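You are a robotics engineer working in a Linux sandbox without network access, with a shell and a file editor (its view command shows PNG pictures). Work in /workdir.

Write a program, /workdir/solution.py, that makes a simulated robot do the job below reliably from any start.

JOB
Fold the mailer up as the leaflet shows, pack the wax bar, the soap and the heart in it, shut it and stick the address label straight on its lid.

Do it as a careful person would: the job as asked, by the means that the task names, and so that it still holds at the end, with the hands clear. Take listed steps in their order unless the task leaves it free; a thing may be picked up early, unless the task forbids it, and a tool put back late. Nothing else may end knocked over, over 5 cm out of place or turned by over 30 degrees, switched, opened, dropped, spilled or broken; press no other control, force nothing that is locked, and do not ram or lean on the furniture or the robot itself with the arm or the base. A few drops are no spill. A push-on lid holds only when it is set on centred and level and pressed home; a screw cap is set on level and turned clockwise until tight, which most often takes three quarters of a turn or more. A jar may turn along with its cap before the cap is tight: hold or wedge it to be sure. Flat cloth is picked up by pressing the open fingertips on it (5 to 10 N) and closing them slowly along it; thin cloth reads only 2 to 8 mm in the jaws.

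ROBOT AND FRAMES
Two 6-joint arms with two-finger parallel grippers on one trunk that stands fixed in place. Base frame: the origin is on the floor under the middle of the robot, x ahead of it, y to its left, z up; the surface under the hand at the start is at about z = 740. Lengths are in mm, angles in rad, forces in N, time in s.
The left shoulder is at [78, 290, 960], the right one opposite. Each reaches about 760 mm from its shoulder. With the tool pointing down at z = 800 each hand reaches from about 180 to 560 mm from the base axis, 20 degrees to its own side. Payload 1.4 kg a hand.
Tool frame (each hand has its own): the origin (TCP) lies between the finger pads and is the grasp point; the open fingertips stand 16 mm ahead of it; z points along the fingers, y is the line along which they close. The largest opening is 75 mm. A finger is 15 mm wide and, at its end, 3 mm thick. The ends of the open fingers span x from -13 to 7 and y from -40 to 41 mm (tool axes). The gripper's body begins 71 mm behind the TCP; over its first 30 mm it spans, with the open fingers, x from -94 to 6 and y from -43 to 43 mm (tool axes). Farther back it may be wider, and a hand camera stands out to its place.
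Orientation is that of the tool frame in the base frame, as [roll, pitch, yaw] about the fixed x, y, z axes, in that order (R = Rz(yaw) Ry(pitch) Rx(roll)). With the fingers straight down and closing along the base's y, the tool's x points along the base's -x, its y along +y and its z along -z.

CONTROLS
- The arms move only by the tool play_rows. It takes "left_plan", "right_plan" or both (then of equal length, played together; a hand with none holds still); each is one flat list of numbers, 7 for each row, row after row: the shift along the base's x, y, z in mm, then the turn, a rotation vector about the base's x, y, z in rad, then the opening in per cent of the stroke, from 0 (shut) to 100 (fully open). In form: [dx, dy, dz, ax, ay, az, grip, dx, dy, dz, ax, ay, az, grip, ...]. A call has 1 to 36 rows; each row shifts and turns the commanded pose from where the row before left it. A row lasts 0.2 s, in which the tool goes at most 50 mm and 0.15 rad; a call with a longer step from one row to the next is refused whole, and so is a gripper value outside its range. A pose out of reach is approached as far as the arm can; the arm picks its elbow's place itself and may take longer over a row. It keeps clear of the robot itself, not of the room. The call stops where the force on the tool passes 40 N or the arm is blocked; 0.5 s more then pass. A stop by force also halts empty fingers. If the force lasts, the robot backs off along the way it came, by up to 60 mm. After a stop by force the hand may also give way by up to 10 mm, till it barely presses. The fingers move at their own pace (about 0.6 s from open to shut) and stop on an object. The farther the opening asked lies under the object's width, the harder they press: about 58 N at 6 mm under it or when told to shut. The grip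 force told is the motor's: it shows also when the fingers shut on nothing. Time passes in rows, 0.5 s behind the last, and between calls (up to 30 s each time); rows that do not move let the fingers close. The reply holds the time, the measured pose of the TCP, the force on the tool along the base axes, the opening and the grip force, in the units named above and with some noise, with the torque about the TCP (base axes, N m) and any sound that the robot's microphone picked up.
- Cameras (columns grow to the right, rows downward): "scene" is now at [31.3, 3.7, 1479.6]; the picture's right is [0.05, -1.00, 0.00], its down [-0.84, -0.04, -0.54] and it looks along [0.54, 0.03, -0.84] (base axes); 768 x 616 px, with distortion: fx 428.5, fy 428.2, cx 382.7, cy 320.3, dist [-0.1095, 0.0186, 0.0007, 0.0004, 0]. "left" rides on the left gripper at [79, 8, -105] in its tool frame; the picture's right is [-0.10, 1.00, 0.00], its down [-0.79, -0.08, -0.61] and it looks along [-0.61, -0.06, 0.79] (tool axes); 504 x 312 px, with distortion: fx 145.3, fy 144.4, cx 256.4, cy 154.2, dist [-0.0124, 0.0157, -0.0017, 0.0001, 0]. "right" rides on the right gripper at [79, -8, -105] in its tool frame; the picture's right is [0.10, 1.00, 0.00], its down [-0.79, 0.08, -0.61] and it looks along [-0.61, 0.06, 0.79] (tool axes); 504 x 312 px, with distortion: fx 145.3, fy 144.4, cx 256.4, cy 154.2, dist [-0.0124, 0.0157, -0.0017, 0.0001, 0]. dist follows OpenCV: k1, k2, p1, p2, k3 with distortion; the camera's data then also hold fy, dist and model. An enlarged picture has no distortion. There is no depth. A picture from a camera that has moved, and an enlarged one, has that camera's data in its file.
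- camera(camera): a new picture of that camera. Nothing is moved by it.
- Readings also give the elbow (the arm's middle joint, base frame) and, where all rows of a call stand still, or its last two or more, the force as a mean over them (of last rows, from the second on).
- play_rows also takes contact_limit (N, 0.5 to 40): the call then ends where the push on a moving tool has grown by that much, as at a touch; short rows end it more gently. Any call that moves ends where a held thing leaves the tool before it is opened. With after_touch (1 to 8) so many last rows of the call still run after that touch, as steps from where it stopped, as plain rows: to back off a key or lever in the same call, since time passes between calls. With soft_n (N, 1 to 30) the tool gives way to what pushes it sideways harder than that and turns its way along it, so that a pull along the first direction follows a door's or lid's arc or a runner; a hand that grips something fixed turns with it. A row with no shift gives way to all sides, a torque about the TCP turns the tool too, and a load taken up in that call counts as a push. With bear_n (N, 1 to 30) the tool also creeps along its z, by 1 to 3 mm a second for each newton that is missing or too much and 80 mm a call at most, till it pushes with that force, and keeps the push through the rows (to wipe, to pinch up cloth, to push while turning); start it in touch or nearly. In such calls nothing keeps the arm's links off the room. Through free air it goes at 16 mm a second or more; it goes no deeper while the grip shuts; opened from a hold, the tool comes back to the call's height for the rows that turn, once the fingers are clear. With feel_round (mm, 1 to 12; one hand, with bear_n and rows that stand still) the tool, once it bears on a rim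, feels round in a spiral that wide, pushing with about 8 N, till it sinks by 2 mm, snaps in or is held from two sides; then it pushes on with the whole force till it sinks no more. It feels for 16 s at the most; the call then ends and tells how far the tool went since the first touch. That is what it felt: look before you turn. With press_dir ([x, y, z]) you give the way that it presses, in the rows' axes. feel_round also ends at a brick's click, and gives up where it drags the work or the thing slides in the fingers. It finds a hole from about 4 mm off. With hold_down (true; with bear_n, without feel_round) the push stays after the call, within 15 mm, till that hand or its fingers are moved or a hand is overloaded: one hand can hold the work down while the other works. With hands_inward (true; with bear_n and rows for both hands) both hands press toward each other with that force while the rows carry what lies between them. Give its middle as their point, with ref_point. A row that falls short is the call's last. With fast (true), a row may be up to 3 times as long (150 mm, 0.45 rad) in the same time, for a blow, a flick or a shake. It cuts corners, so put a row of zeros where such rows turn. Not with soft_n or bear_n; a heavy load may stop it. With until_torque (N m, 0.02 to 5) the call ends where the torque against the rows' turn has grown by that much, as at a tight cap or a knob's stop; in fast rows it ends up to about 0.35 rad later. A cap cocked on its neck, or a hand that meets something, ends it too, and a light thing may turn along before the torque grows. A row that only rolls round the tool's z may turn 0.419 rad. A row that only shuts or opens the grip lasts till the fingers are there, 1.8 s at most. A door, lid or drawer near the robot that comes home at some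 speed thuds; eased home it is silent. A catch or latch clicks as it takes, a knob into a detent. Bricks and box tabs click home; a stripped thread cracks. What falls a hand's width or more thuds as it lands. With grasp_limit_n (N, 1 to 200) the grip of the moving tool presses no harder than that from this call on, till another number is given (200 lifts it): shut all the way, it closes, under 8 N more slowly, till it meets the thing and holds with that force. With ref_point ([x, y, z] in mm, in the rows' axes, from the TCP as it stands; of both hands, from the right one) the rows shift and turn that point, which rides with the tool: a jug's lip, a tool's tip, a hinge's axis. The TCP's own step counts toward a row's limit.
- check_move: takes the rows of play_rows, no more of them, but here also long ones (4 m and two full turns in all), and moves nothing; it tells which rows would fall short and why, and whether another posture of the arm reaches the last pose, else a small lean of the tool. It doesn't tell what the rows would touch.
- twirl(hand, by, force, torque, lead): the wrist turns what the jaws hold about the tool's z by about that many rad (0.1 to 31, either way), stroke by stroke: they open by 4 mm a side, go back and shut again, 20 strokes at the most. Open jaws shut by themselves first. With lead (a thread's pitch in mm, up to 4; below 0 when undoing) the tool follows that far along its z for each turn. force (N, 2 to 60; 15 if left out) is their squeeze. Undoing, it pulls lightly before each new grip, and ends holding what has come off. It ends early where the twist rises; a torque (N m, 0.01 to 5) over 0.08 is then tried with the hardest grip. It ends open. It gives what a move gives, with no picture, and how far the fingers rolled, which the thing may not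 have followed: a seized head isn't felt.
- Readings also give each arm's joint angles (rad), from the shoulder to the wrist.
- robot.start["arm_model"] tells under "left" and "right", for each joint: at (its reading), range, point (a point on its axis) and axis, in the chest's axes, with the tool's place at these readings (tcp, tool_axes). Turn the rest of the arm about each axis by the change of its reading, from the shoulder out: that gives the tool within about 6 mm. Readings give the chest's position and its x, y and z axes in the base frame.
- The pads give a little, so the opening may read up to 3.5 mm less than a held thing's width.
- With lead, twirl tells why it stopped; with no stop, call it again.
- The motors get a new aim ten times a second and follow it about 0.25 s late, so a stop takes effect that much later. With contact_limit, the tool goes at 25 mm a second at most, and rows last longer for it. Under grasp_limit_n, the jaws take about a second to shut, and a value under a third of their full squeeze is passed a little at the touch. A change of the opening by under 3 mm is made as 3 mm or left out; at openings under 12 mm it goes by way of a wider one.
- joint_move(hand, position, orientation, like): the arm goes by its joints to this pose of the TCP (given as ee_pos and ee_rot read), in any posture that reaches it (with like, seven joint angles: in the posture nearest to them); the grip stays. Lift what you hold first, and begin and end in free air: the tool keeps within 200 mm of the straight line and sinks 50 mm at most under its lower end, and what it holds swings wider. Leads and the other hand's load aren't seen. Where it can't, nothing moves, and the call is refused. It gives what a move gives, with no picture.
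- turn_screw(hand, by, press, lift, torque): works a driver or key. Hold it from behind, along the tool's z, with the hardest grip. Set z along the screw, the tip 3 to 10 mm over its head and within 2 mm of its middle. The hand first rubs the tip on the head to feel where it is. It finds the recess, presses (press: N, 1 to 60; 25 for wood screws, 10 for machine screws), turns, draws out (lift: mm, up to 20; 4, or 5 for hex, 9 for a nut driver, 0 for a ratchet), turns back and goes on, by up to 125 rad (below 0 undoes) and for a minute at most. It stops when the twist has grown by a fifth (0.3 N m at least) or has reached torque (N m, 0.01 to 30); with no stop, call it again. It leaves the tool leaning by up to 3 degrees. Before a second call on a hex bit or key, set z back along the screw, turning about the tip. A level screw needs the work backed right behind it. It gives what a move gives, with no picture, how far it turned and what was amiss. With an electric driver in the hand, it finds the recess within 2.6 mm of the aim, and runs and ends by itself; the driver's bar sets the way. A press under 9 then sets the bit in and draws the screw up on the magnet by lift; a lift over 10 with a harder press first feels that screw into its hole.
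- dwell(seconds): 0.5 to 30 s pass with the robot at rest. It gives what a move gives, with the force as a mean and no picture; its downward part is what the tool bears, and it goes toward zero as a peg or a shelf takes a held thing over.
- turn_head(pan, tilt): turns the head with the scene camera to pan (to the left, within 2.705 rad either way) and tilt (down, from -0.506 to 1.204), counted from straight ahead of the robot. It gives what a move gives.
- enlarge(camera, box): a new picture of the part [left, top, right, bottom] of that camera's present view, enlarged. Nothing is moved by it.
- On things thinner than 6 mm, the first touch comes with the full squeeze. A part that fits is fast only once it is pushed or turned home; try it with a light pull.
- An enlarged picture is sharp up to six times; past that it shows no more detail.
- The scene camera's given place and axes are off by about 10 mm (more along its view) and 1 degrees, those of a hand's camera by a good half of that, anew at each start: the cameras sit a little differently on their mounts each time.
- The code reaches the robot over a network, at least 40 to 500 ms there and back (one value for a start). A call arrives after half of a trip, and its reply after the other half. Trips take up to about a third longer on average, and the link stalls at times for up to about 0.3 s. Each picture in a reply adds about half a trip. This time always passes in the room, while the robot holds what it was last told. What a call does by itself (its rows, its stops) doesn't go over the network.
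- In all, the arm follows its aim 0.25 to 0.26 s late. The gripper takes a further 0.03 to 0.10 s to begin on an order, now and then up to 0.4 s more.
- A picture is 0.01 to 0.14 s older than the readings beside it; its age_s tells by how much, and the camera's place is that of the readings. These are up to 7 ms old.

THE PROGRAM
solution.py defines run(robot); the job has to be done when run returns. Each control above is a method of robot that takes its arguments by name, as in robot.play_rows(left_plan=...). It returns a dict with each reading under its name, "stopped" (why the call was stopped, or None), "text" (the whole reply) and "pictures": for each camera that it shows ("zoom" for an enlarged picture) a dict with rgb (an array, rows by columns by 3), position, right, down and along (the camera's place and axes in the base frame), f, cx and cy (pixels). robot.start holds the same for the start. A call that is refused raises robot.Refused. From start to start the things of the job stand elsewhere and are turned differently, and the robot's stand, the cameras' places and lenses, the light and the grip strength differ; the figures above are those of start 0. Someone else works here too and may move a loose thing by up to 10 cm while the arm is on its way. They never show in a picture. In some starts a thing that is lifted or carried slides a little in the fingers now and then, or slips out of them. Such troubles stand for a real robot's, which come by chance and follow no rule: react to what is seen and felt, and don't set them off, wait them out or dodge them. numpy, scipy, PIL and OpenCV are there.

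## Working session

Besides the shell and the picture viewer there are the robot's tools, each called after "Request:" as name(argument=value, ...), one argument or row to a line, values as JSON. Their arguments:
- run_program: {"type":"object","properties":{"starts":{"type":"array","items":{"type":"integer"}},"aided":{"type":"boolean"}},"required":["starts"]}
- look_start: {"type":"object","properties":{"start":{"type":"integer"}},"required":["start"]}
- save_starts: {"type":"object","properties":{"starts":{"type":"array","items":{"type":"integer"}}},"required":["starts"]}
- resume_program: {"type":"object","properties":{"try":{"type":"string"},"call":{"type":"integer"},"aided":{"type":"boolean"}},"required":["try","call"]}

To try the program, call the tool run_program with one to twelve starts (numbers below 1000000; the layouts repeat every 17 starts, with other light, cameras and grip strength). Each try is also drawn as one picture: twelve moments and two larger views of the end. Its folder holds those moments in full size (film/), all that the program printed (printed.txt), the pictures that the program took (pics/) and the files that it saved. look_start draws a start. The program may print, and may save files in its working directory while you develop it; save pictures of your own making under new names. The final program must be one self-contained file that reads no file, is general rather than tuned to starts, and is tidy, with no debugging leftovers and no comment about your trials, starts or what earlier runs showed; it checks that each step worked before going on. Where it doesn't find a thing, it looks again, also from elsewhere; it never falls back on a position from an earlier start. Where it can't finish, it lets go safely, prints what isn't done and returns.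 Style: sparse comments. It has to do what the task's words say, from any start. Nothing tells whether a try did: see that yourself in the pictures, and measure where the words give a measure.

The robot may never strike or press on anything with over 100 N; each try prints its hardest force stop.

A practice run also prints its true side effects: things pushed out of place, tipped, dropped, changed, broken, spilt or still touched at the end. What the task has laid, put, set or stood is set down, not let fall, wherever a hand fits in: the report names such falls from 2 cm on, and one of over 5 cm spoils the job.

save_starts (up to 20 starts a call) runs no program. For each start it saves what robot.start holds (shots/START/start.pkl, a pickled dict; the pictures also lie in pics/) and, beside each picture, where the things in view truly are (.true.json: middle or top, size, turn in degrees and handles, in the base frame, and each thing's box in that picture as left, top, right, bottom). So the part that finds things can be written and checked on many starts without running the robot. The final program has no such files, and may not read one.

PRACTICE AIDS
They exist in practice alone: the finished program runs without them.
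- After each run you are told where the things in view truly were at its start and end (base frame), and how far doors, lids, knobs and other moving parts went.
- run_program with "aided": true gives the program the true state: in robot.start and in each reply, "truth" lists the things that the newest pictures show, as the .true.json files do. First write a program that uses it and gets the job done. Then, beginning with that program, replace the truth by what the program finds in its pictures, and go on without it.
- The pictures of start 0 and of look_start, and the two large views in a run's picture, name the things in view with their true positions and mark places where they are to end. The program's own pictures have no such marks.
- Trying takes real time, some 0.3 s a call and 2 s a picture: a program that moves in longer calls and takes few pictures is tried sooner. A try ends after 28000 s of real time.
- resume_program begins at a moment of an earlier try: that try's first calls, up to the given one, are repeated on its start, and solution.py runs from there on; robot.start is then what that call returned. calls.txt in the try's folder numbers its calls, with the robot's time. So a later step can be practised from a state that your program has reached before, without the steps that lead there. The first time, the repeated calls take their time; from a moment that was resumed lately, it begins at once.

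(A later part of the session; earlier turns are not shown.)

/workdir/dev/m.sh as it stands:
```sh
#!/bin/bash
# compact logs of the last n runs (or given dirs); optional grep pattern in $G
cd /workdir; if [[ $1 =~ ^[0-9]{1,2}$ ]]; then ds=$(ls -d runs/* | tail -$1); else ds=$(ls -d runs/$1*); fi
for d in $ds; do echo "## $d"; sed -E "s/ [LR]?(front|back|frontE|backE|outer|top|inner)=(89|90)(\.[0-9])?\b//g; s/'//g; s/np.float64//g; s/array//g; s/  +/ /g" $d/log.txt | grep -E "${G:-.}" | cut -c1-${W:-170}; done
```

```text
truly, at the start (base frame, mm): mailer middle [442.0, -37.0, 741.0], turned 147.0 degrees; wax bar middle [554.0, 331.0, 748.0], turned -63.0 degrees; mailer inside top [440.0, -41.0, 743.0], turned 147.0 degrees; soap middle [393.0, 353.0, 748.0], turned 103.0 degrees; heart middle [680.0, 166.0, 748.0], turned -176.0 degrees; address label middle [445.0, -344.0, 815.0], turned -123.0 degrees; label feeder middle [479.0, -367.0, 777.0], turned -123.0 degrees; mailer right front ear middle [390.0, 104.0, 741.0], turned to -0.0 degrees (shut 90.0, open 0.0); mailer right inner wall middle [276.0, 72.0, 741.0], turned to -0.0 degrees (shut 90.0, open 0.0); mailer right wall top middle [304.0, 53.0, 741.0], turned to -0.0 degrees (shut 90.0, open 0.0); mailer right outer wall middle [334.0, 34.0, 741.0], turned to -0.0 degrees (shut 90.0, open 0.0); mailer tuck flap middle [297.0, -259.0, 741.0], turned to -0.0 degrees (shut 90.0, open 0.0); mailer left lid wing middle [436.0, -249.0, 741.0], turned to 0.0 degrees (shut 90.0, open 0.0); mailer front wall middle [492.0, 38.0, 741.0], turned to 0.0 degrees (shut 90.0, open 0.0); mailer right back ear middle [292.0, -45.0, 741.0], turned to 0.0 degrees (shut 90.0, open 0.0); mailer lid middle [344.0, -187.0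, 741.0], turned to -0.0 degrees (shut 90.0, open 0.0)
truly, at the end (base frame, mm): mailer middle [405.0, -3.0, 741.0], turned -91.0 degrees; wax bar middle [562.0, 364.0, 748.0], turned 8.0 degrees; mailer inside top [409.0, -3.0, 743.0], turned -91.0 degrees; soap middle [561.0, 454.0, 748.0], turned -160.0 degrees; heart middle [366.0, 458.0, 748.0], turned -105.0 degrees; address label middle [445.0, -344.0, 815.0], turned -123.0 degrees; label feeder middle [479.0, -367.0, 777.0], turned -123.0 degrees; mailer right inner wall middle [403.0, -202.0, 743.0], turned to 0.0 degrees (shut 90.0, open 0.0); mailer right wall top middle [403.0, -168.0, 742.0], turned to 0.1 degrees (shut 90.0, open 0.0); mailer right lid wing middle [466.0, -114.0, 863.0], turned to 0.0 degrees (shut 90.0, open 0.0); mailer left lid wing middle [468.0, 107.0, 863.0], turned to 1.4 degrees (shut 90.0, open 0.0); mailer left wall top middle [406.0, 92.0, 804.0], turned to 91.1 degrees (shut 90.0, open 0.0); mailer right outer wall middle [403.0, -133.0, 742.0], turned to 0.6 degrees (shut 90.0, open 0.0); mailer left front ear middle [372.0, 93.0, 773.0], turned to 89.9 degrees (shut 90.0, open 0.0); mailer right front ear middle [370.0, -95.0, 773.0], turned to 94.7 degrees (shut 90.0, open 0.0); mailer left outer wall middle [406.0, 96.0, 773.0], turned to 89.6 degrees (shut 90.0, open 0.0)
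truly, parts that move: mailer right front ear turns from 90 (shut) to 0 (open) degrees: -0 at the start, -0 to 162.3 on the way, 94.7 at the end; mailer right inner wall turns from 90 (shut) to 0 (open) degrees: -0 at the start, -0 to -0 on the way, 0 at the end; mailer right wall top turns from 90 (shut) to 0 (open) degrees: -0 at the start, -0 to 0.2 on the way, 0.1 at the end; mailer right outer wall turns from 90 (shut) to 0 (open) degrees: -0 at the start, -0 to 3.8 on the way, 0.6 at the end; mailer tuck flap turns from 90 (shut) to 0 (open) degrees: -0 at the start, -1 to 3.5 on the way, -0.7 at the end; mailer left lid wing turns from 90 (shut) to 0 (open) degrees: 0 at the start, 0 to 1.4 on the way, 1.4 at the end; mailer front wall turns from 90 (shut) to 0 (open) degrees: 0 at the start, 0 to 132.6 on the way, 87.7 at the end; mailer right back ear turns from 90 (shut) to 0 (open) degrees: 0 at the start, -46.4 to 156.2 on the way, 91.8 at the end
Trouble: an ear doesn't stay in

start 104: the program ran to its end; ended at 728 s after 338 calls; force stops 0; side effects: none; picture: runs/090_start104/film.png
truly, at the start (base frame, mm): mailer middle [341.0, -151.0, 741.0], turned -111.0 degrees; wax bar middle [430.0, 287.0, 748.0], turned 74.0 degrees; mailer inside top [344.0, -153.0, 743.0], turned -111.0 degrees; soap middle [629.0, 174.0, 748.0], turned 175.0 degrees; heart middle [536.0, 133.0, 748.0], turned -67.0 degrees; address label middle [305.0, -453.0, 815.0], turned -78.0 degrees; mailer back wall middle [425.0, -184.0, 741.0], turned to -0.0 degrees (shut 90.0, open 0.0); mailer front wall middle [256.0, -119.0, 741.0], turned to 0.0 degrees (shut 90.0, open 0.0); mailer right outer wall middle [294.0, -273.0, 741.0], turned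 to -0.0 degrees (shut 90.0, open 0.0); mailer right back ear middle [380.0, -296.0, 741.0], turned to 0.0 degrees (shut 90.0, open 0.0); mailer right wall top middle [281.0, -305.0, 741.0], turned to 0.0 degrees (shut 90.0, open 0.0); mailer right front ear middle [214.0, -232.0, 741.0], turned to -0.0 degrees (shut 90.0, open 0.0); mailer left outer wall middle [387.0, -30.0, 741.0], turned to -0.0 degrees (shut 90.0, open 0.0); mailer left back ear middle [467.0, -70.0, 741.0], turned to 0.0 degrees (shut 90.0, open 0.0); mailer lid middle [508.0, -216.0, 741.0], turned to -0.0 degrees (shut 90.0, open 0.0); mailer left front ear middle [301.0, -6.0, 741.0], turned to -0.0 degrees (shut 90.0, open 0.0)
truly, at the end (base frame, mm): mailer middle [396.0, 1.0, 741.0], turned -90.0 degrees; wax bar middle [549.0, 460.0, 748.0], turned 19.0 degrees; mailer inside top [400.0, 1.0, 743.0], turned -90.0 degrees; soap middle [553.0, 368.0, 748.0], turned -172.0 degrees; heart middle [352.0, 455.0, 748.0], turned -61.0 degrees; address label middle [305.0, -453.0, 815.0], turned -78.0 degrees; label feeder middle [345.0, -445.0, 777.0], turned -78.0 degrees; mailer right inner wall middle [395.0, -198.0, 743.0], turned to 0.0 degrees (shut 90.0, open 0.0); mailer right wall top middle [395.0, -164.0, 742.0], turned to 0.2 degrees (shut 90.0, open 0.0); mailer left lid wing middle [458.0, 111.0, 863.0], turned to 1.4 degrees (shut 90.0, open 0.0); mailer left wall top middle [396.0, 96.0, 805.0], turned to 90.0 degrees (shut 90.0, open 0.0); mailer right lid wing middle [458.0, -109.0, 863.0], turned to 0.0 degrees (shut 90.0, open 0.0); mailer left front ear middle [362.0, 96.0, 773.0], turned to 89.7 degrees (shut 90.0, open 0.0); mailer right outer wall middle [395.0,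 -129.0, 742.0], turned to 0.6 degrees (shut 90.0, open 0.0); mailer right front ear middle [362.0, -92.0, 773.0], turned to 94.1 degrees (shut 90.0, open 0.0); mailer left outer wall middle [396.0, 100.0, 773.0], turned to 89.6 degrees (shut 90.0, open 0.0)
truly, parts that move: mailer back wall turns from 90 (shut) to 0 (open) degrees: -0 at the start, -0 to 153.5 on the way, 88 at the end; mailer front wall turns from 90 (shut) to 0 (open) degrees: 0 at the start, 0 to 136.4 on the way, 87.8 at the end; mailer right outer wall turns from 90 (shut) to 0 (open) degrees: -0 at the start, -0 to 4.1 on the way, 0.6 at the end; mailer right back ear turns from 90 (shut) to 0 (open) degrees: 0 at the start, -53.2 to 157.6 on the way, 92.2 at the end; mailer right wall top turns from 90 (shut) to 0 (open) degrees: 0 at the start, 0 to 0.2 on the way, 0.2 at the end; mailer right front ear turns from 90 (shut) to 0 (open) degrees: -0 at the start, -3.7 to 161.5 on the way, 94.1 at the end; mailer left outer wall turns from 90 (shut) to 0 (open) degrees: -0 at the start, -0 to 90.7 on the way, 89.6 at the end; mailer left back ear turns from 90 (shut) to 0 (open) degrees: 0 at the start, -53.2 to 159.7 on the way, 89.6 at the end

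start 105: the program ran to its end; ended at 661 s after 348 calls; force stops 1, the hardest at 40 N; side effects: none; picture: runs/090_start105/film.png
truly, at the start (base frame, mm): mailer middle [431.0, -85.0, 741.0], turned -134.0 degrees; wax bar middle [366.0, 154.0, 748.0], turned -45.0 degrees; mailer inside top [434.0, -88.0, 743.0], turned -134.0 degrees; soap middle [351.0, 308.0, 748.0], turned 121.0 degrees; heart middle [606.0, 190.0, 748.0], turned 165.0 degrees; address label middle [513.0, -461.0, 815.0], turned -53.0 degrees; mailer right front ear middle [283.0, -109.0, 741.0], turned to -0.0 degrees (shut 90.0, open 0.0); mailer right outer wall middle [340.0, -178.0, 741.0], turned to -0.0 degrees (shut 90.0, open 0.0); mailer right wall top middle [316.0, -202.0, 741.0], turned to 0.0 degrees (shut 90.0, open 0.0); mailer right inner wall middle [292.0, -227.0, 741.0], turned to 0.0 degrees (shut 90.0, open 0.0); mailer left front ear middle [452.0, 64.0, 741.0], turned to -0.0 degrees (shut 90.0, open 0.0); mailer front wall middle [367.0, -22.0, 741.0], turned to 0.0 degrees (shut 90.0, open 0.0); mailer right back ear middle [410.0, -234.0, 741.0], turned to 0.0 degrees (shut 90.0, open 0.0); mailer back wall middle [496.0, -148.0, 741.0], turned to -0.0 degrees (shut 90.0, open 0.0); mailer left outer wall middle [522.0, 8.0, 741.0], turned to -0.0 degrees (shut 90.0, open 0.0); mailer right lid wing middle [482.0, -290.0, 741.0], turned to 0.0 degrees (shut 90.0, open 0.0)
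truly, at the end (base frame, mm): mailer middle [400.0, 1.0, 741.0], turned -90.0 degrees; wax bar middle [363.0, 459.0, 748.0], turned 27.0 degrees; mailer inside top [404.0, 1.0, 743.0], turned -90.0 degrees; soap middle [553.0, 461.0, 748.0], turned -162.0 degrees; heart middle [554.0, 376.0, 748.0], turned 142.0 degrees; address label middle [513.0, -461.0, 815.0], turned -53.0 degrees; label feeder middle [546.0, -436.0, 777.0], turned -53.0 degrees; mailer right inner wall middle [400.0, -198.0, 743.0], turned to 0.1 degrees (shut 90.0, open 0.0); mailer right wall top middle [400.0, -164.0, 742.0], turned to 0.2 degrees (shut 90.0, open 0.0); mailer right lid wing middle [462.0, -109.0, 863.0], turned to 0.0 degrees (shut 90.0, open 0.0); mailer left lid wing middle [461.0, 111.0, 863.0], turned to 1.4 degrees (shut 90.0, open 0.0); mailer left wall top middle [400.0, 96.0, 804.0], turned to 91.0 degrees (shut 90.0, open 0.0); mailer left front ear middle [366.0, 96.0, 773.0], turned to 89.5 degrees (shut 90.0, open 0.0); mailer right front ear middle [366.0, -95.0, 773.0], turned to 86.8 degrees (shut 90.0, open 0.0); mailer right outer wall middle [400.0, -129.0, 742.0], turned to 0.5 degrees (shut 90.0, open 0.0); mailer left outer wall middle [400.0, 100.0, 773.0], turned to 89.5 degrees (shut 90.0, open 0.0)
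truly, parts that move: mailer right front ear turns from 90 (shut) to 0 (open) degrees: -0 at the start, -0 to 164.2 on the way, 86.8 at the end; mailer right outer wall turns from 90 (shut) to 0 (open) degrees: -0 at the start, -0 to 3.2 on the way, 0.5 at the end; mailer right wall top turns from 90 (shut) to 0 (open) degrees: 0 at the start, 0 to 0.3 on the way, 0.2 at the end; mailer right inner wall turns from 90 (shut) to 0 (open) degrees: 0 at the start, 0 to 0.1 on the way, 0.1 at the end; mailer left front ear turns from 90 (shut) to 0 (open) degrees: -0 at the start, -0 to 169.8 on the way, 89.5 at the end; mailer front wall turns from 90 (shut) to 0 (open) degrees: 0 at the start, 0 to 132.4 on the way, 87.7 at the end; mailer right back ear turns from 90 (shut) to 0 (open) degrees: 0 at the start, -23.6 to 158.4 on the way, 91.6 at the end; mailer back wall turns from 90 (shut) to 0 (open) degrees: -0 at the start, -0 to 152.6 on the way, 88 at the end
```

```bash
cd /workdir && G='RETRY|FAILED|STOP|CATCH|LOWROOM' W=200 dev/m.sh 090 | cut -c1-200 | head -70
```

```text
## runs/090_start100
 LOWROOM 15 left 0.05 [44. 60. 40. 85. 91. 96.]
 LOWROOM 21 left 0.0 [ 40. 66. 14. 85. 107. 30.]
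 LOWROOM 219 left 0.05 [ -4. 85. 18. 85. 32. -20.]
 LOWROOM 219 left 0.0 [ -1. 90. 14. 87. 34. -17.]
RETRY an arm was held up on its way
 LOWROOM 220 left 0.01 [ -2. 89. 16. 87. 34. -18.]
 LOWROOM 220 left -0.05 [ -3. 89. 14. 91. 34. -20.]
 LOWROOM 220 left -0.11 [ -4. 88. 14. 94. 34. -23.]
 LOWROOM 220 left -0.15 [ -4. 86. 14. 97. 34. -23.]
 LOWROOM 220 left -0.19 [ -4. 84. 14. 99. 34. -23.]
 LOWROOM 221 left 0.03 [ -6. 79. 20. 86. 38. -21.]
 LOWROOM 232 left 0.05 [-10. 69. 36. 85. 48. -13.]
 LOWROOM 232 left 0.0 [ -1. 90. 14. 87. 34. -18.]
RETRY an arm was held up on its way
 LOWROOM 233 left 0.06 [ -1. 88. 19. 85. 34. -17.]
 LOWROOM 233 left -0.03 [ -2. 89. 14. 89. 34. -19.]
 LOWROOM 233 left -0.09 [ -3. 88. 14. 93. 35. -22.]
 LOWROOM 233 left -0.12 [ -3. 86. 14. 95. 35. -22.]
 LOWROOM 233 left -0.16 [ -3. 84. 14. 97. 35. -22.]
 LOWROOM 234 left 0.03 [ -5. 79. 20. 86. 38. -20.]
 STOP 234 stopped in row 16 (left hand): the arm was blocked; the commanded pose is now the measured one
 LOWROOM 247 left 0.06 [ -8. 74. 31. 85. 45. -14.]
 LOWROOM 247 left 0.0 [ -1. 90. 14. 87. 34. -18.]
RETRY an arm was held up on its way
 LOWROOM 248 left -0.02 [ -2. 89. 14. 89. 34. -19.]
 LOWROOM 248 left -0.08 [ -4. 88. 14. 93. 35. -22.]
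 LOWROOM 248 left -0.12 [ -4. 86. 14. 95. 35. -22.]
 LOWROOM 248 left -0.16 [ -4. 84. 14. 97. 35. -22.]
 LOWROOM 249 left 0.03 [ -6. 79. 20. 86. 38. -21.]
 STOP 249 stopped in row 16 (left hand): the arm was blocked; the commanded pose is now the measured one
 LOWROOM 261 left 0.05 [ -8. 74. 31. 85. 45. -15.]
 LOWROOM 261 left 0.0 [ -1. 90. 14. 87. 34. -18.]
RETRY an arm was held up on its way
 LOWROOM 262 left -0.03 [ -3. 89. 14. 90. 34. -20.]
 LOWROOM 262 left -0.09 [ -4. 88. 14. 93. 34. -23.]
 LOWROOM 262 left -0.13 [ -4. 86. 14. 95. 34. -23.]
 LOWROOM 262 left -0.17 [ -4. 84. 14. 98. 34. -23.]
 LOWROOM 263 left 0.03 [ -6. 79. 20. 86. 38. -21.]
 STOP 263 stopped in row 16 (left hand): the arm was blocked; the commanded pose is now the measured one
FAILED Traceback (most recent call last):
## runs/090_start101
RETRY the tabs havent clicked home
RETRY the tabs havent clicked home
RETRY the tabs havent clicked home
RETRY the tabs havent clicked home
FAILED Traceback (most recent call last):
## runs/090_start102
 LOWROOM 1 left 0.05 [21. 7. 88. 85. 90. 24.]
## runs/090_start103
RETRY an ear doesnt stay in
## runs/090_start104
 LOWROOM 181 right 0.06 [ 4. 73. 30. 85. 43. -12.]
 LOWROOM 181 right 0.0 [ 5. 89. 13. 87. 30. -12.]
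 STOP 312 stopped in row 2 (left hand): the held thing left the tool; the commanded pose is now the measured one
## runs/090_start105
 LOWROOM 23 left 0.0 [ 43. 65. 14. 82. 107. 34.]
 STOP 64 stopped in row 5 (left hand): the held thing left the tool; the commanded pose is now the measured one
 STOP 105 stopped in row 24 (right hand): the force on the tool passed its limit at 40 N (the readings are from after the stop); the commanded pose is now the m
## runs/090_start66
 LOWROOM 15 left 0.03 [43. 62. 37. 86. 91. 96.]
 LOWROOM 21 left 0.0 [ 39. 66. 14. 84. 107. 30.]
 STOP 49 stopped in row 4 (left hand): the held thing left the tool; the commanded pose is now the measured one
 LOWROOM 227 left 0.05 [ -4. 86. 18. 85. 32. -21.]
 LOWROOM 227 left 0.0 [ -2. 90. 14. 87. 34. -18.]
RETRY an arm was held up on its way
 LOWROOM 228 left 0.03 [ -1. 89. 17. 86. 34. -18.]
 LOWROOM 228 left -0.03 [ -2. 90. 14. 90. 34. -20.]
 LOWROOM 228 left -0.1 [ -4. 89. 14. 93. 34. -23.]
 LOWROOM 228 left -0.13 [ -4. 87. 14. 96. 34. -23.]
```

```bash
cd /workdir && for s in 100 97; do echo "#### $s"; sed -n '/==== 3/,/==== 5/p' runs/090_start$s/log.txt | sed -E "s/'//g; s/np.float64//g; s/array//g; s/  +/ /g; s/\[ /[/g" | cut -c1-230 | head -48; done
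```

```text
#### 100
==== 3 folding the right ears
go left 9 0.0
look 0.89 [430.5 53.3 -23.9] front=77.1 back=82.5 LbackE=-18.0 RbackE=-18.0 front=77
look 0.94 [400.7 56.3 -89.1] front=87.0 back=82.3 LbackE=-18.0 RbackE=-14.2 front=87 @=(399, 60, 741, -88, 0)
147 touch RfrontE=8 RbackE=-14 L[-58.8 -59.2 37.2] e[-1.1 1.5 -1.1] f[-0.1 -0.3 -7.2] g2.9 R[135.4 -59.8 35.4] e[-1.6 4.2 1.3] f[1.4 -0.2 2. ] g0.0
159 front ear L[-59.4 -58.7 37. ] e[-1.8 2.1 -1.3] f[0. -0.4 -7.1] g2.9 R[56.1 -44.4 34.4] e[-0.2 -1.3 -0.8] f[-0.2 -1. 0.5] g0.0
161 rest RfrontE=96 @=(401, 62, 742, -87, 0) L[-59.6 -58.6 37. ] e[-1.9 2.2 -1.3] f[0. -0.4 -7.2] g2.9 R[118.6 -20.8 96.4] e[0.9 -0. -2.5] f[0.4 0.1 0.8] g0.0
go right 8 0.0
164 touch RbackE=3 @=(400, 61, 742, -88, 0) L[-59.6 -58.7 37. ] e[-1.9 2.1 -1.3] f[0. -0.4 -7.2] g2.9 R[137.6 72.7 25.8] e[-0.2 -4.2 -1.3] f[0.5 -0.4 0.3] g0.0
172 back ear RbackE=79 L[-59.7 -58.8 37. ] e[-2. 2. -1.3] f[0.1 -0.4 -7.2] g2.9 R[106.7 19.3 34. ] e[-3. -1. -0.8] f[0.9 -1.2 1.1] g0.0
174 rest RbackE=44 L[-59.7 -58.8 36.9] e[-2. 2. -1.4] f[0. -0.4 -7.1] g2.9 R[176.2 47.5 55.3] e[0.5 -0. 1.1] f[-0.2 -0.3 -0.1] g0.0
go right 11 0.0
177 touch RbackE=57 L[-59.7 -58.8 36.9] e[-2. 2. -1.4] f[0. -0.4 -7.1] g2.9 R[123.6 29.9 31. ] e[-5.1 -3. -2.1] f[3.1 -2.7 2.8] g0.0
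187 back ear RbackE=154 back=70 @=(400, 61, 741, -88, 0) L[-59.7 -58.8 36.9] e[-2. 2. -1.4] f[0. -0.4 -7.1] g2.9 R[54.3 44.9 32.1] e[0.9 0.6 0.5] f[-0.6 1. -0.9] g0.0
189 rest RbackE=90 L[-59.7 -58.8 36.9] e[-2. 2. -1.4] f[0. -0.4 -7.1] g2.9 R[118. 11.4 94.9] e[1. -0.6 -2.2] f[0.7 -0.7 0.7] g0.0
go right 1 0.0
look 0.94 [401.9 57.3 -89.1] front=77.2 back=70.8 LbackE=-18.0 RfrontE=96.3 RbackE=90.7 
CHECKPOINT 3 call 193 t 400.4 cpu 25
==== 4 folding the left ears
look 0.93 [402.0 57.2 -89.0] front=77.2 back=70.8 LbackE=-18.0 RfrontE=96.3 RbackE=90.7 front=77
look 0.95 [384.7 -1.1 -89.6] front=86.6 back=71.3 LbackE=-13.3 RfrontE=96.3 RbackE=90.7 front=87 @=(384, 2, 741, -89, 0)
204 touch LfrontE=6 L[-133.8 -60.8 36. ] e[3.2 3.5 1.9] f[-1.2 -0.4 2.3] g0.0 R[57.4 -62.7 36.5] e[0.9 -1.6 -1.8] f[0.4 -0.1 -7.1] g2.9
216 front ear L[-57.1 -42.8 33.9] e[-0.8 0.6 -1.4] f[0.3 -0.9 0.5] g0.0 R[58. -62.1 36.6] e[1.6 -1.1 -1.7] f[0.1 -0.1 -7.4] g2.9
218 rest LfrontE=96 @=(386, 0, 741, -90, 0) L[-118.2 -24. 95.5] e[-0.5 -3. -3.7] f[-0.8 0. 1.5] g0.0 R[58. -62.1 36.6] e[1.6 -1.1 -1.7] f[0.1 -0.1 -7.4] g2.9
go left 9 0.0
 LOWROOM 219 left 0.05 [-4. 85. 18. 85. 32. -20.]
 LOWROOM 219 left 0.0 [-1. 90. 14. 87. 34. -17.]
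RETRY an arm was held up on its way
 LOWROOM 220 left 0.01 [-2. 89. 16. 87. 34. -18.]
 LOWROOM 220 left -0.05 [-3. 89. 14. 91. 34. -20.]
 LOWROOM 220 left -0.11 [-4. 88. 14. 94. 34. -23.]
 LOWROOM 220 left -0.15 [-4. 86. 14. 97. 34. -23.]
 LOWROOM 220 left -0.19 [-4. 84. 14. 99. 34. -23.]
 LOWROOM 221 left 0.03 [-6. 79. 20. 86. 38. -21.]
look 0.8 [386.3 -3.5 -90.6] front=86.6 back=71.3 LfrontE=97.6 LbackE=-13.3 RfrontE=96.3 RbackE=90.7 
look 0.78 [386.3 -3.8 -90.5] front=86.6 back=71.3 LfrontE=97.6 LbackE=-13.3 RfrontE=96.3 RbackE=90.7 front=78
look 0.95 [387.5 -3.0 -90.4] front=85.5 back=72.0 LfrontE=97.6 LbackE=-13.3 RfrontE=96.3 RbackE=90.7 front=86 back=72 @=(387, 0, 741, -90, 0)
 LOWROOM 232 left 0.05 [-10. 69. 36. 85. 48. -13.]
 LOWROOM 232 left 0.0 [-1. 90. 14. 87. 34. -18.]
RETRY an arm was held up on its way
 LOWROOM 233 left 0.06 [-1. 88. 19. 85. 34. -17.]
 LOWROOM 233 left -0.03 [-2. 89. 14. 89. 34. -19.]
 LOWROOM 233 left -0.09 [-3. 88. 14. 93. 35. -22.]
 LOWROOM 233 left -0.12 [-3. 86. 14. 95. 35. -22.]
 LOWROOM 233 left -0.16 [-3. 84. 14. 97. 35. -22.]
 LOWROOM 234 left 0.03 [-5. 79. 20. 86. 38. -20.]
 STOP 234 stopped in row 16 (left hand): the arm was blocked; the commanded pose is now the measured one
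look 0.77 [386.9 -2.1 -89.9] front=85.5 back=72.0 LfrontE=97.6 LbackE=-13.3 RfrontE=96.3 RbackE=90.7 RfrontE=90 @=(386, 1, 741, -89, 0)
#### 97
==== 3 folding the right ears
go left 9 0.0
look 0.84 [430.4 52.4 -24.1] front=78.0 back=85.0 LbackE=-25.3 RbackE=-26.0 front=79
look 0.93 [401.6 57.1 -88.8] front=86.7 back=84.5 LbackE=-25.3 RbackE=-21.8 front=87 @=(402, 68, 742, -87, 0)
155 touch RfrontE=7 RbackE=-22 @=(402, 68, 741, -87, 0) L[-57.7 -60. 34.4] e[-0.5 1.3 -3.9] f[-2. -1. -4.1] g2.8 R[135.2 -61. 36.3] e[-1.8 3.2 2.2] f[0.1 0.8 0.2] g0.0
167 front ear L[-58.3 -59.6 34.3] e[-1. 1.7 -4. ] f[-1.8 -1.1 -4.2] g2.8 R[55.9 -44.2 35. ] e[-0.4 -0.8 -0.3] f[-0.2 -0.8 0. ] g0.0
169 rest RfrontE=94 @=(404, 69, 741, -87, 0) L[-58.3 -59.7 34.3] e[-1. 1.6 -4. ] f[-1.8 -1.1 -4.2] g2.8 R[119. -23.3 96.1] e[1.3 -2.3 -3. ] f[0.4 0.1 0.6] g0.0
go right 11 0.0
172 touch RbackE=-5 @=(403, 69, 741, -87, 0) L[-58.5 -59.7 34.2] e[-1.3 1.6 -4.1] f[-1.7 -1.1 -4.2] g2.8 R[134.2 78.1 26.2] e[-1.3 -3.4 -1.1] f[1.3 -1. 0.5] g0.0
180 back ear RbackE=78 @=(403, 69, 742, -87, 0) L[-58.6 -59.9 34.2] e[-1.4 1.5 -4.1] f[-1.6 -1. -4.4] g2.8 R[107.1 17.4 33.1] e[-2.6 -1.7 -0.2] f[-0.1 -0.5 0.1] g0.0
182 rest RbackE=44 L[-58.6 -59.9 34.2] e[-1.4 1.5 -4.1] f[-1.6 -1. -4.4] g2.8 R[176.1 46.3 53.2] e[0.4 -0.1 -0.4] f[0.1 -0.2 -0. ] g0.0
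go right 10 0.0
185 touch RbackE=56 L[-58.6 -59.9 34.2] e[-1.4 1.5 -4.1] f[-1.6 -1. -4.4] g2.8 R[124.9 26.7 29.8] e[-3.9 -5.1 -2.3] f[1.1 -1.1 1.6] g0.0
195 back ear RbackE=158 back=74 L[-58.5 -59.7 34.4] e[-1.3 1.7 -3.9] f[-1.5 -0.9 -4.6] g2.8 R[52.6 44.6 31.4] e[-0.8 1.4 0.4] f[0.1 0.8 0.1] g0.0
197 rest RbackE=92 L[-58.5 -59.7 34.4] e[-1.3 1.7 -3.9] f[-1.5 -0.9 -4.6] g2.8 R[116.8 8.5 93.5] e[-0.2 -2.2 -2. ] f[0.3 -0.2 0.6] g0.0
go right 1 0.0
look 0.92 [402.7 58.1 -88.6] front=79.1 back=75.0 LbackE=-25.3 RfrontE=95.1 RbackE=92.7 @=(404, 69, 741, -87, 0)
CHECKPOINT 3 call 201 t 424.9 cpu 27
==== 4 folding the left ears
look 0.87 [403.0 57.9 -88.5] front=79.1 back=75.0 LbackE=-25.3 RfrontE=95.1 RbackE=92.7 front=79
look 0.96 [383.9 0.2 -89.6] front=86.6 back=75.3 LbackE=-18.7 RfrontE=95.1 RbackE=92.7 front=87 @=(386, 10, 741, -88, 0)
212 touch LfrontE=8 @=(386, 10, 741, -89, 0) L[-134.2 -59.4 34.3] e[2.8 4.9 0.2] f[-3. -2.3 6.5] g0.0 R[57.4 -61.6 35.6] e[-0.3 -1.3 -2.7] f[2. -0.7 -5.5] g2.8
224 front ear L[-55.6 -44.2 31.7] e[0.7 -0.8 -3.6] f[-0.3 -0.9 2. ] g0.0 R[58. -61.2 35.7] e[0.2 -1. -2.6] f[1.8 -0.7 -5.9] g2.8
226 rest LfrontE=99 @=(389, 8, 741, -90, 0) L[-118.8 -20.9 94.3] e[-1.1 0.1 -4.9] f[-2.1 -1. 2.7] g0.0 R[58. -61.3 35.7] e[0.2 -1.1 -2.6] f[1.8 -0.7 -5.9] g2.8
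go left 8 0.0
229 touch LbackE=-2 @=(388, 8, 742, -90, 0) L[-136.7 81.3 18. ] e[-0.2 -2. -6. ] f[-1.2 -0.7 1.3] g0.0 R[58.2 -61. 35.6] e[0.5 -0.7 -2.7] f[1.7 -0.6 -5.9] g2.8
237 back ear LbackE=81 @=(387, 8, 741, -89, 0) L[-105.8 23.7 38.7] e[3.9 -1. -0.6] f[-1.2 -1.1 1.9] g0.0 R[58.3 -61.1 35.6] e[0.6 -0.8 -2.7] f[1.7 -0.7 -6. ] g2.8
239 rest LbackE=46 L[-176.8 52.4 52.5] e[-1. 1.1 -3. ] f[-0.3 -0.3 0.4] g0.0 R[58.3 -61.1 35.6] e[0.6 -0.8 -2.7] f[1.7 -0.7 -6. ] g2.8
go left 2 0.0
242 touch LbackE=57 L[-124.5 33.2 33. ] e[4.2 -3.8 -3. ] f[-3.1 -2.7 3.1] g0.0 R[58.4 -61.2 35.6] e[0.7 -0.9 -2.7] f[1.6 -0.5 -6.1] g2.8
252 back ear LbackE=161 back=70 L[-51.1 52.6 32.6] e[2.3 4.5 -0.5] f[-1.7 -2. 3.4] g0.0 R[58.4 -61.2 35.5] e[0.7 -0.9 -2.8] f[1.6 -0.6 -6. ] g2.8
254 rest LbackE=94 L[-118.6 15.9 97.5] e[-1.6 -0.5 -4.2] f[-1.7 -1.6 2.5] g0.0 R[58.4 -61.2 35.5] e[0.7 -1. -2.8] f[1.6 -0.5 -6. ] g2.8
look 0.97 [386.6 -1.1 -90.5] front=79.1 back=70.7 LfrontE=100.2 LbackE=94.2 RfrontE=95.1 RbackE=92.7 @=(389, 9, 742, -89, 0)
CHECKPOINT 4 call 258 t 534.8 cpu 31
==== 5 rolling the left wall
```

```bash
cd /workdir && cl(){ sed -E "s/'//g; s/np.float64//g; s/array//g; s/  +/ /g; s/\[ /[/g" | cut -c1-${W:-210}; }; echo "#105"; grep -n -B8 -A6 "passed its limit" runs/090_start105/log.txt | cl; echo "#97"; grep -n -B6 -A4 "passed its limit" runs/090_start97/log.txt | cl; for s in 87 103; do echo "#$s"; grep -B14 -A1 "RETRY" runs/090_start$s/log.txt | W=150 cl; done
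```

```text
#105
32-good heart 1.24 (([557., 371.]), 141)
33-CHECKPOINT 0 call 91 t 159.3 cpu 12
34-==== 1 raising the back wall
35-plan [429.4 -88.0 -135.0] -> [361.1 53.9 -135.0] [-105. -30.] [120. 45.]
36-95 stroke L[392.1 211.2 741. ] e[7.3 0.9 -1.7] f[-1.6 1.8 -2.8] g0.0 R[280.4 -2.7 742.2] e[1.6 -0.7 -0.5] f[-1.1 2.2 -4. ] g0.0
37-plan [369.2 15.1 -128.3] -> [357.3 49.7 -128.3] [-105. -75.] [105. 165.]
38-100 stroke L[357.1 194.6 743.2] e[-1.2 1.2 0.5] f[-0.6 1.5 -4.4] g0.0 R[417.4 -120.8 743.5] e[0.6 -0.8 0.8] f[-0.7 2.3 -4.5] g0.0
39-plan [356.9 51.1 -128.0] -> [360.3 -12.7 -46.1] [-120. 90.] [120. 0.]
40: STOP 105 stopped in row 24 (right hand): the force on the tool passed its limit at 40 N (the readings are from after the stop); the commanded pose is now the m
41-105 stroke L[286.4 83.9 743.6] e[-0.5 -0.5 -0.1] f[0. 0. 0.] g0.0 R[500.1 -47.4 744.4] e[0.2 -0.3 -0.6] f[0. 0. 0.] g0.0
42-plan [347.9 16.6 -74.1] -> [395.0 -28.0 -0.0] [-30. 210.] [60. -90.]
43-110 stroke L[286.6 136.5 743.1] e[2. -1.3 0.4] f[-1.4 -1.3 -4.4] g0.0 R[519.8 -67.3 745.9] e[0.7 2.6 3.2] f[1.7 1.9 -4.9] g0.0
44-plan [370.0 -18.2 -8.1] -> [390.0 -10.0 -0.0] [-30. 210.] [30. -105.]
45-115 stroke L[351. 202.3 743.1] e[-4.9 0.7 0.4] f[-1.4 0.4 -4.6] g0.0 R[412.7 -118.6 743.2] e[-22.1 -9.4 0.5] f[4.3 2.5 -7.1] g0.0
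46-123 table L[-31.7 301.3 -0.2] e[-1.7 -1.5 -1.8] f[0.3 0.2 -1.2] g0.0
#97
5-==== 0 moving the goods aside
6-good wax bar 0.82 (([410.9, 387.5]), 96)
7-good soap 0.79 (([527.9, 434. ]), 66)
8-good heart 1.31 (([595.4, 300.5]), -81)
9-park wax bar (41, 15, 0) [370. 458. 740.] 0
10-good wax bar 0.7 (([410.9, 384.5]), 93)
11: STOP 50 stopped in row 1 (left hand): the force on the tool passed its limit at 40 N (the readings are from after the stop); the commanded pose is now the mea
12-pick failed 0.0
13-good wax bar 0.8 (([358.4, 338. ]), 114)
14-good soap 0.8 (([527.9, 434. ]), 66)
15-good heart 1.31 (([595.4, 300.5]), -81)
#87
165 touch RfrontE=7 RbackE=-20 L[-59.5 -60.3 37.5] e[-1.5 1.4 -0.8] f[0.1 -0.2 -7.8] g2.8 R[136.4 -61.1 36.6] e[-0.6 3. 2.4] f[-0.4 1.1 -1. ] g0.0
177 front ear L[-59.9 -60. 37.4] e[-1.8 1.7 -0.9] f[0.1 -0.3 -7.7] g2.8 R[56.5 -45.4 35.7] e[0.2 -2.1 0.4] f[-0.3 -0.8 -0.2] g0.0
179 rest RfrontE=96 @=(396, 59, 742, -88, 0) L[-59.9 -60.1 37.4] e[-1.8 1.6 -0.9] f[0.1 -0.3 -7.7] g2.8 R[118.9 -21.7 99. ] e[1.2 -0.8 -0. ] f[-0.5 0.
go right 14 0.0
 LOWROOM 180 right 0.04 [5. 86. 20. 86. 31. -12.]
182 touch RbackE=1 @=(395, 59, 741, -88, 0) L[-60.1 -60.2 37.3] e[-2.1 1.5 -1. ] f[0.2 -0.2 -7.8] g2.8 R[137.5 90.6 62.8] e[1.3 10.2 35.8] f[-3.1 -2.8
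190 back ear RbackE=3 @=(395, 63, 742, -88, 0) L[-62.2 -61.3 37.2] e[-4.1 0.4 -1.1] f[0.9 0. -8.9] g2.8 R[106.4 -6.4 19.7] e[-3.3 -26.2 -14.5] f[-0. 0
192 rest L[-62.2 -61.3 37.2] e[-4.1 0.4 -1.1] f[0.9 0. -8.9] g2.8 R[176.6 47.2 55.5] e[0.9 0.2 1.6] f[-0.8 0.3 -0.6] g0.0
go right 10 0.0
195 touch L[-62.2 -61.3 37.2] e[-4.1 0.4 -1.1] f[0.9 0. -8.9] g2.8 R[123.6 25.5 31.6] e[-5.1 -7. -1.1] f[-0.1 0.3 0.4] g0.0
205 back ear back=88 L[-62.2 -61.3 37.1] e[-4.1 0.5 -1.2] f[0.8 0. -8.8] g2.8 R[52.9 46.7 33.1] e[-0.6 2.9 1.8] f[-0.2 0.2 -0.5] g0.0
207 rest L[-62.2 -61.3 37.1] e[-4.1 0.5 -1.2] f[0.8 0. -8.8] g2.8 R[118.2 11.2 96.6] e[1.2 -0.2 0.2] f[-0.7 0.5 -0.8] g0.0
go right 1 0.0
look 0.92 [402.5 60.6 -87.7] front=78.8 back=87.4 LbackE=-24.1 RfrontE=96.6 RbackE=3.5 @=(395, 62, 742, -88, 0)
RETRY an ear doesnt stay in
look 0.91 [402.6 60.6 -87.7] front=78.8 back=87.4 LbackE=-24.1 RfrontE=96.6 RbackE=3.5 
#103
look 0.91 [397.8 54.8 -88.6] front=77.3 back=72.7 LbackE=-21.8 RfrontE=95.6 RbackE=92.2 front=77
look 0.96 [386.0 -0.3 -89.9] front=86.3 back=73.0 LbackE=-15.9 RfrontE=95.6 RbackE=92.2 front=86 @=(391, -2, 741, -90, 0)
228 touch LfrontE=8 L[-135.4 -61.5 37.9] e[1.6 3. 3.8] f[1.6 2.3 -3.5] g0.6 R[56.5 -59.9 37.4] e[-1.1 2.2 -0.9] f[1.5 -0.9 -6. ] g2.9
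240 front ear L[-56.9 -44.3 35.9] e[-0.6 -0.7 0.5] f[0.9 -0.8 -0.5] g0.6 R[57.2 -59.3 37.2] e[-0.4 2.8 -1.1] f[1.3 -0.9 -6. ] g2.9
242 rest LfrontE=100 @=(394, -4, 741, -92, 0) L[-117.2 -26.2 98.6] e[0.5 -5. -0.8] f[-0. 0. 0.2] g0.6 R[57.3 -59.3 37.2] e[-0.3 2.8 -1.1] f[1.3 -1. -6
go left 9 0.0
245 touch LbackE=-22 L[-138.1 75.8 23. ] e[-0.7 -6.3 -0.6] f[-0.4 -0.7 0.8] g0.6 R[57.5 -59.2 37.1] e[-0.1 2.9 -1.2] f[1.2 -0.9 -6.1] g2.9
253 back ear L[-105.8 22.9 40.2] e[4. -3.3 -0.4] f[-0.9 -0.3 1. ] g0.6 R[57.5 -59.1 37.1] e[-0.1 3.1 -1.2] f[1.2 -0.9 -6.1] g2.9
255 rest L[-174.9 50.9 57.3] e[0.8 -1.6 1.5] f[-0.2 -0.4 0.3] g0.6 R[57.5 -59.1 37.1] e[-0.1 3.1 -1.2] f[1.2 -0.9 -6.1] g2.9
go left 2 0.0
258 touch L[-122.6 31.8 38.6] e[6.2 -6.6 1.7] f[0.6 0. -0.4] g0.6 R[57.5 -59.1 37.1] e[-0.1 3.1 -1.2] f[1.2 -0.9 -6.1] g2.9
268 back ear back=78 L[-54.7 51.3 34.5] e[-1.2 1.9 0.9] f[0.6 0.5 -1.2] g0.6 R[57.5 -59.1 37.1] e[-0.1 3. -1.2] f[1.2 -0.8 -6.2] g2.9
270 rest L[-117.7 13.4 104. ] e[-0.7 -4.5 0.8] f[2.8 2.4 -3.2] g0.6 R[57.5 -59.1 37.1] e[-0.1 3.1 -1.2] f[1.2 -0.8 -6.2] g2.9
look 0.97 [390.1 -1.9 -91.4] front=77.5 back=78.6 LfrontE=100.2 LbackE=-22.3 RfrontE=95.6 RbackE=92.2 @=(395, -3, 741, -92, 0)
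RETRY an ear doesnt stay in
look 0.96 [390.1 -1.8 -91.4] front=77.5 back=78.6 LfrontE=100.2 LbackE=-22.3 RfrontE=95.6 RbackE=92.2 
```

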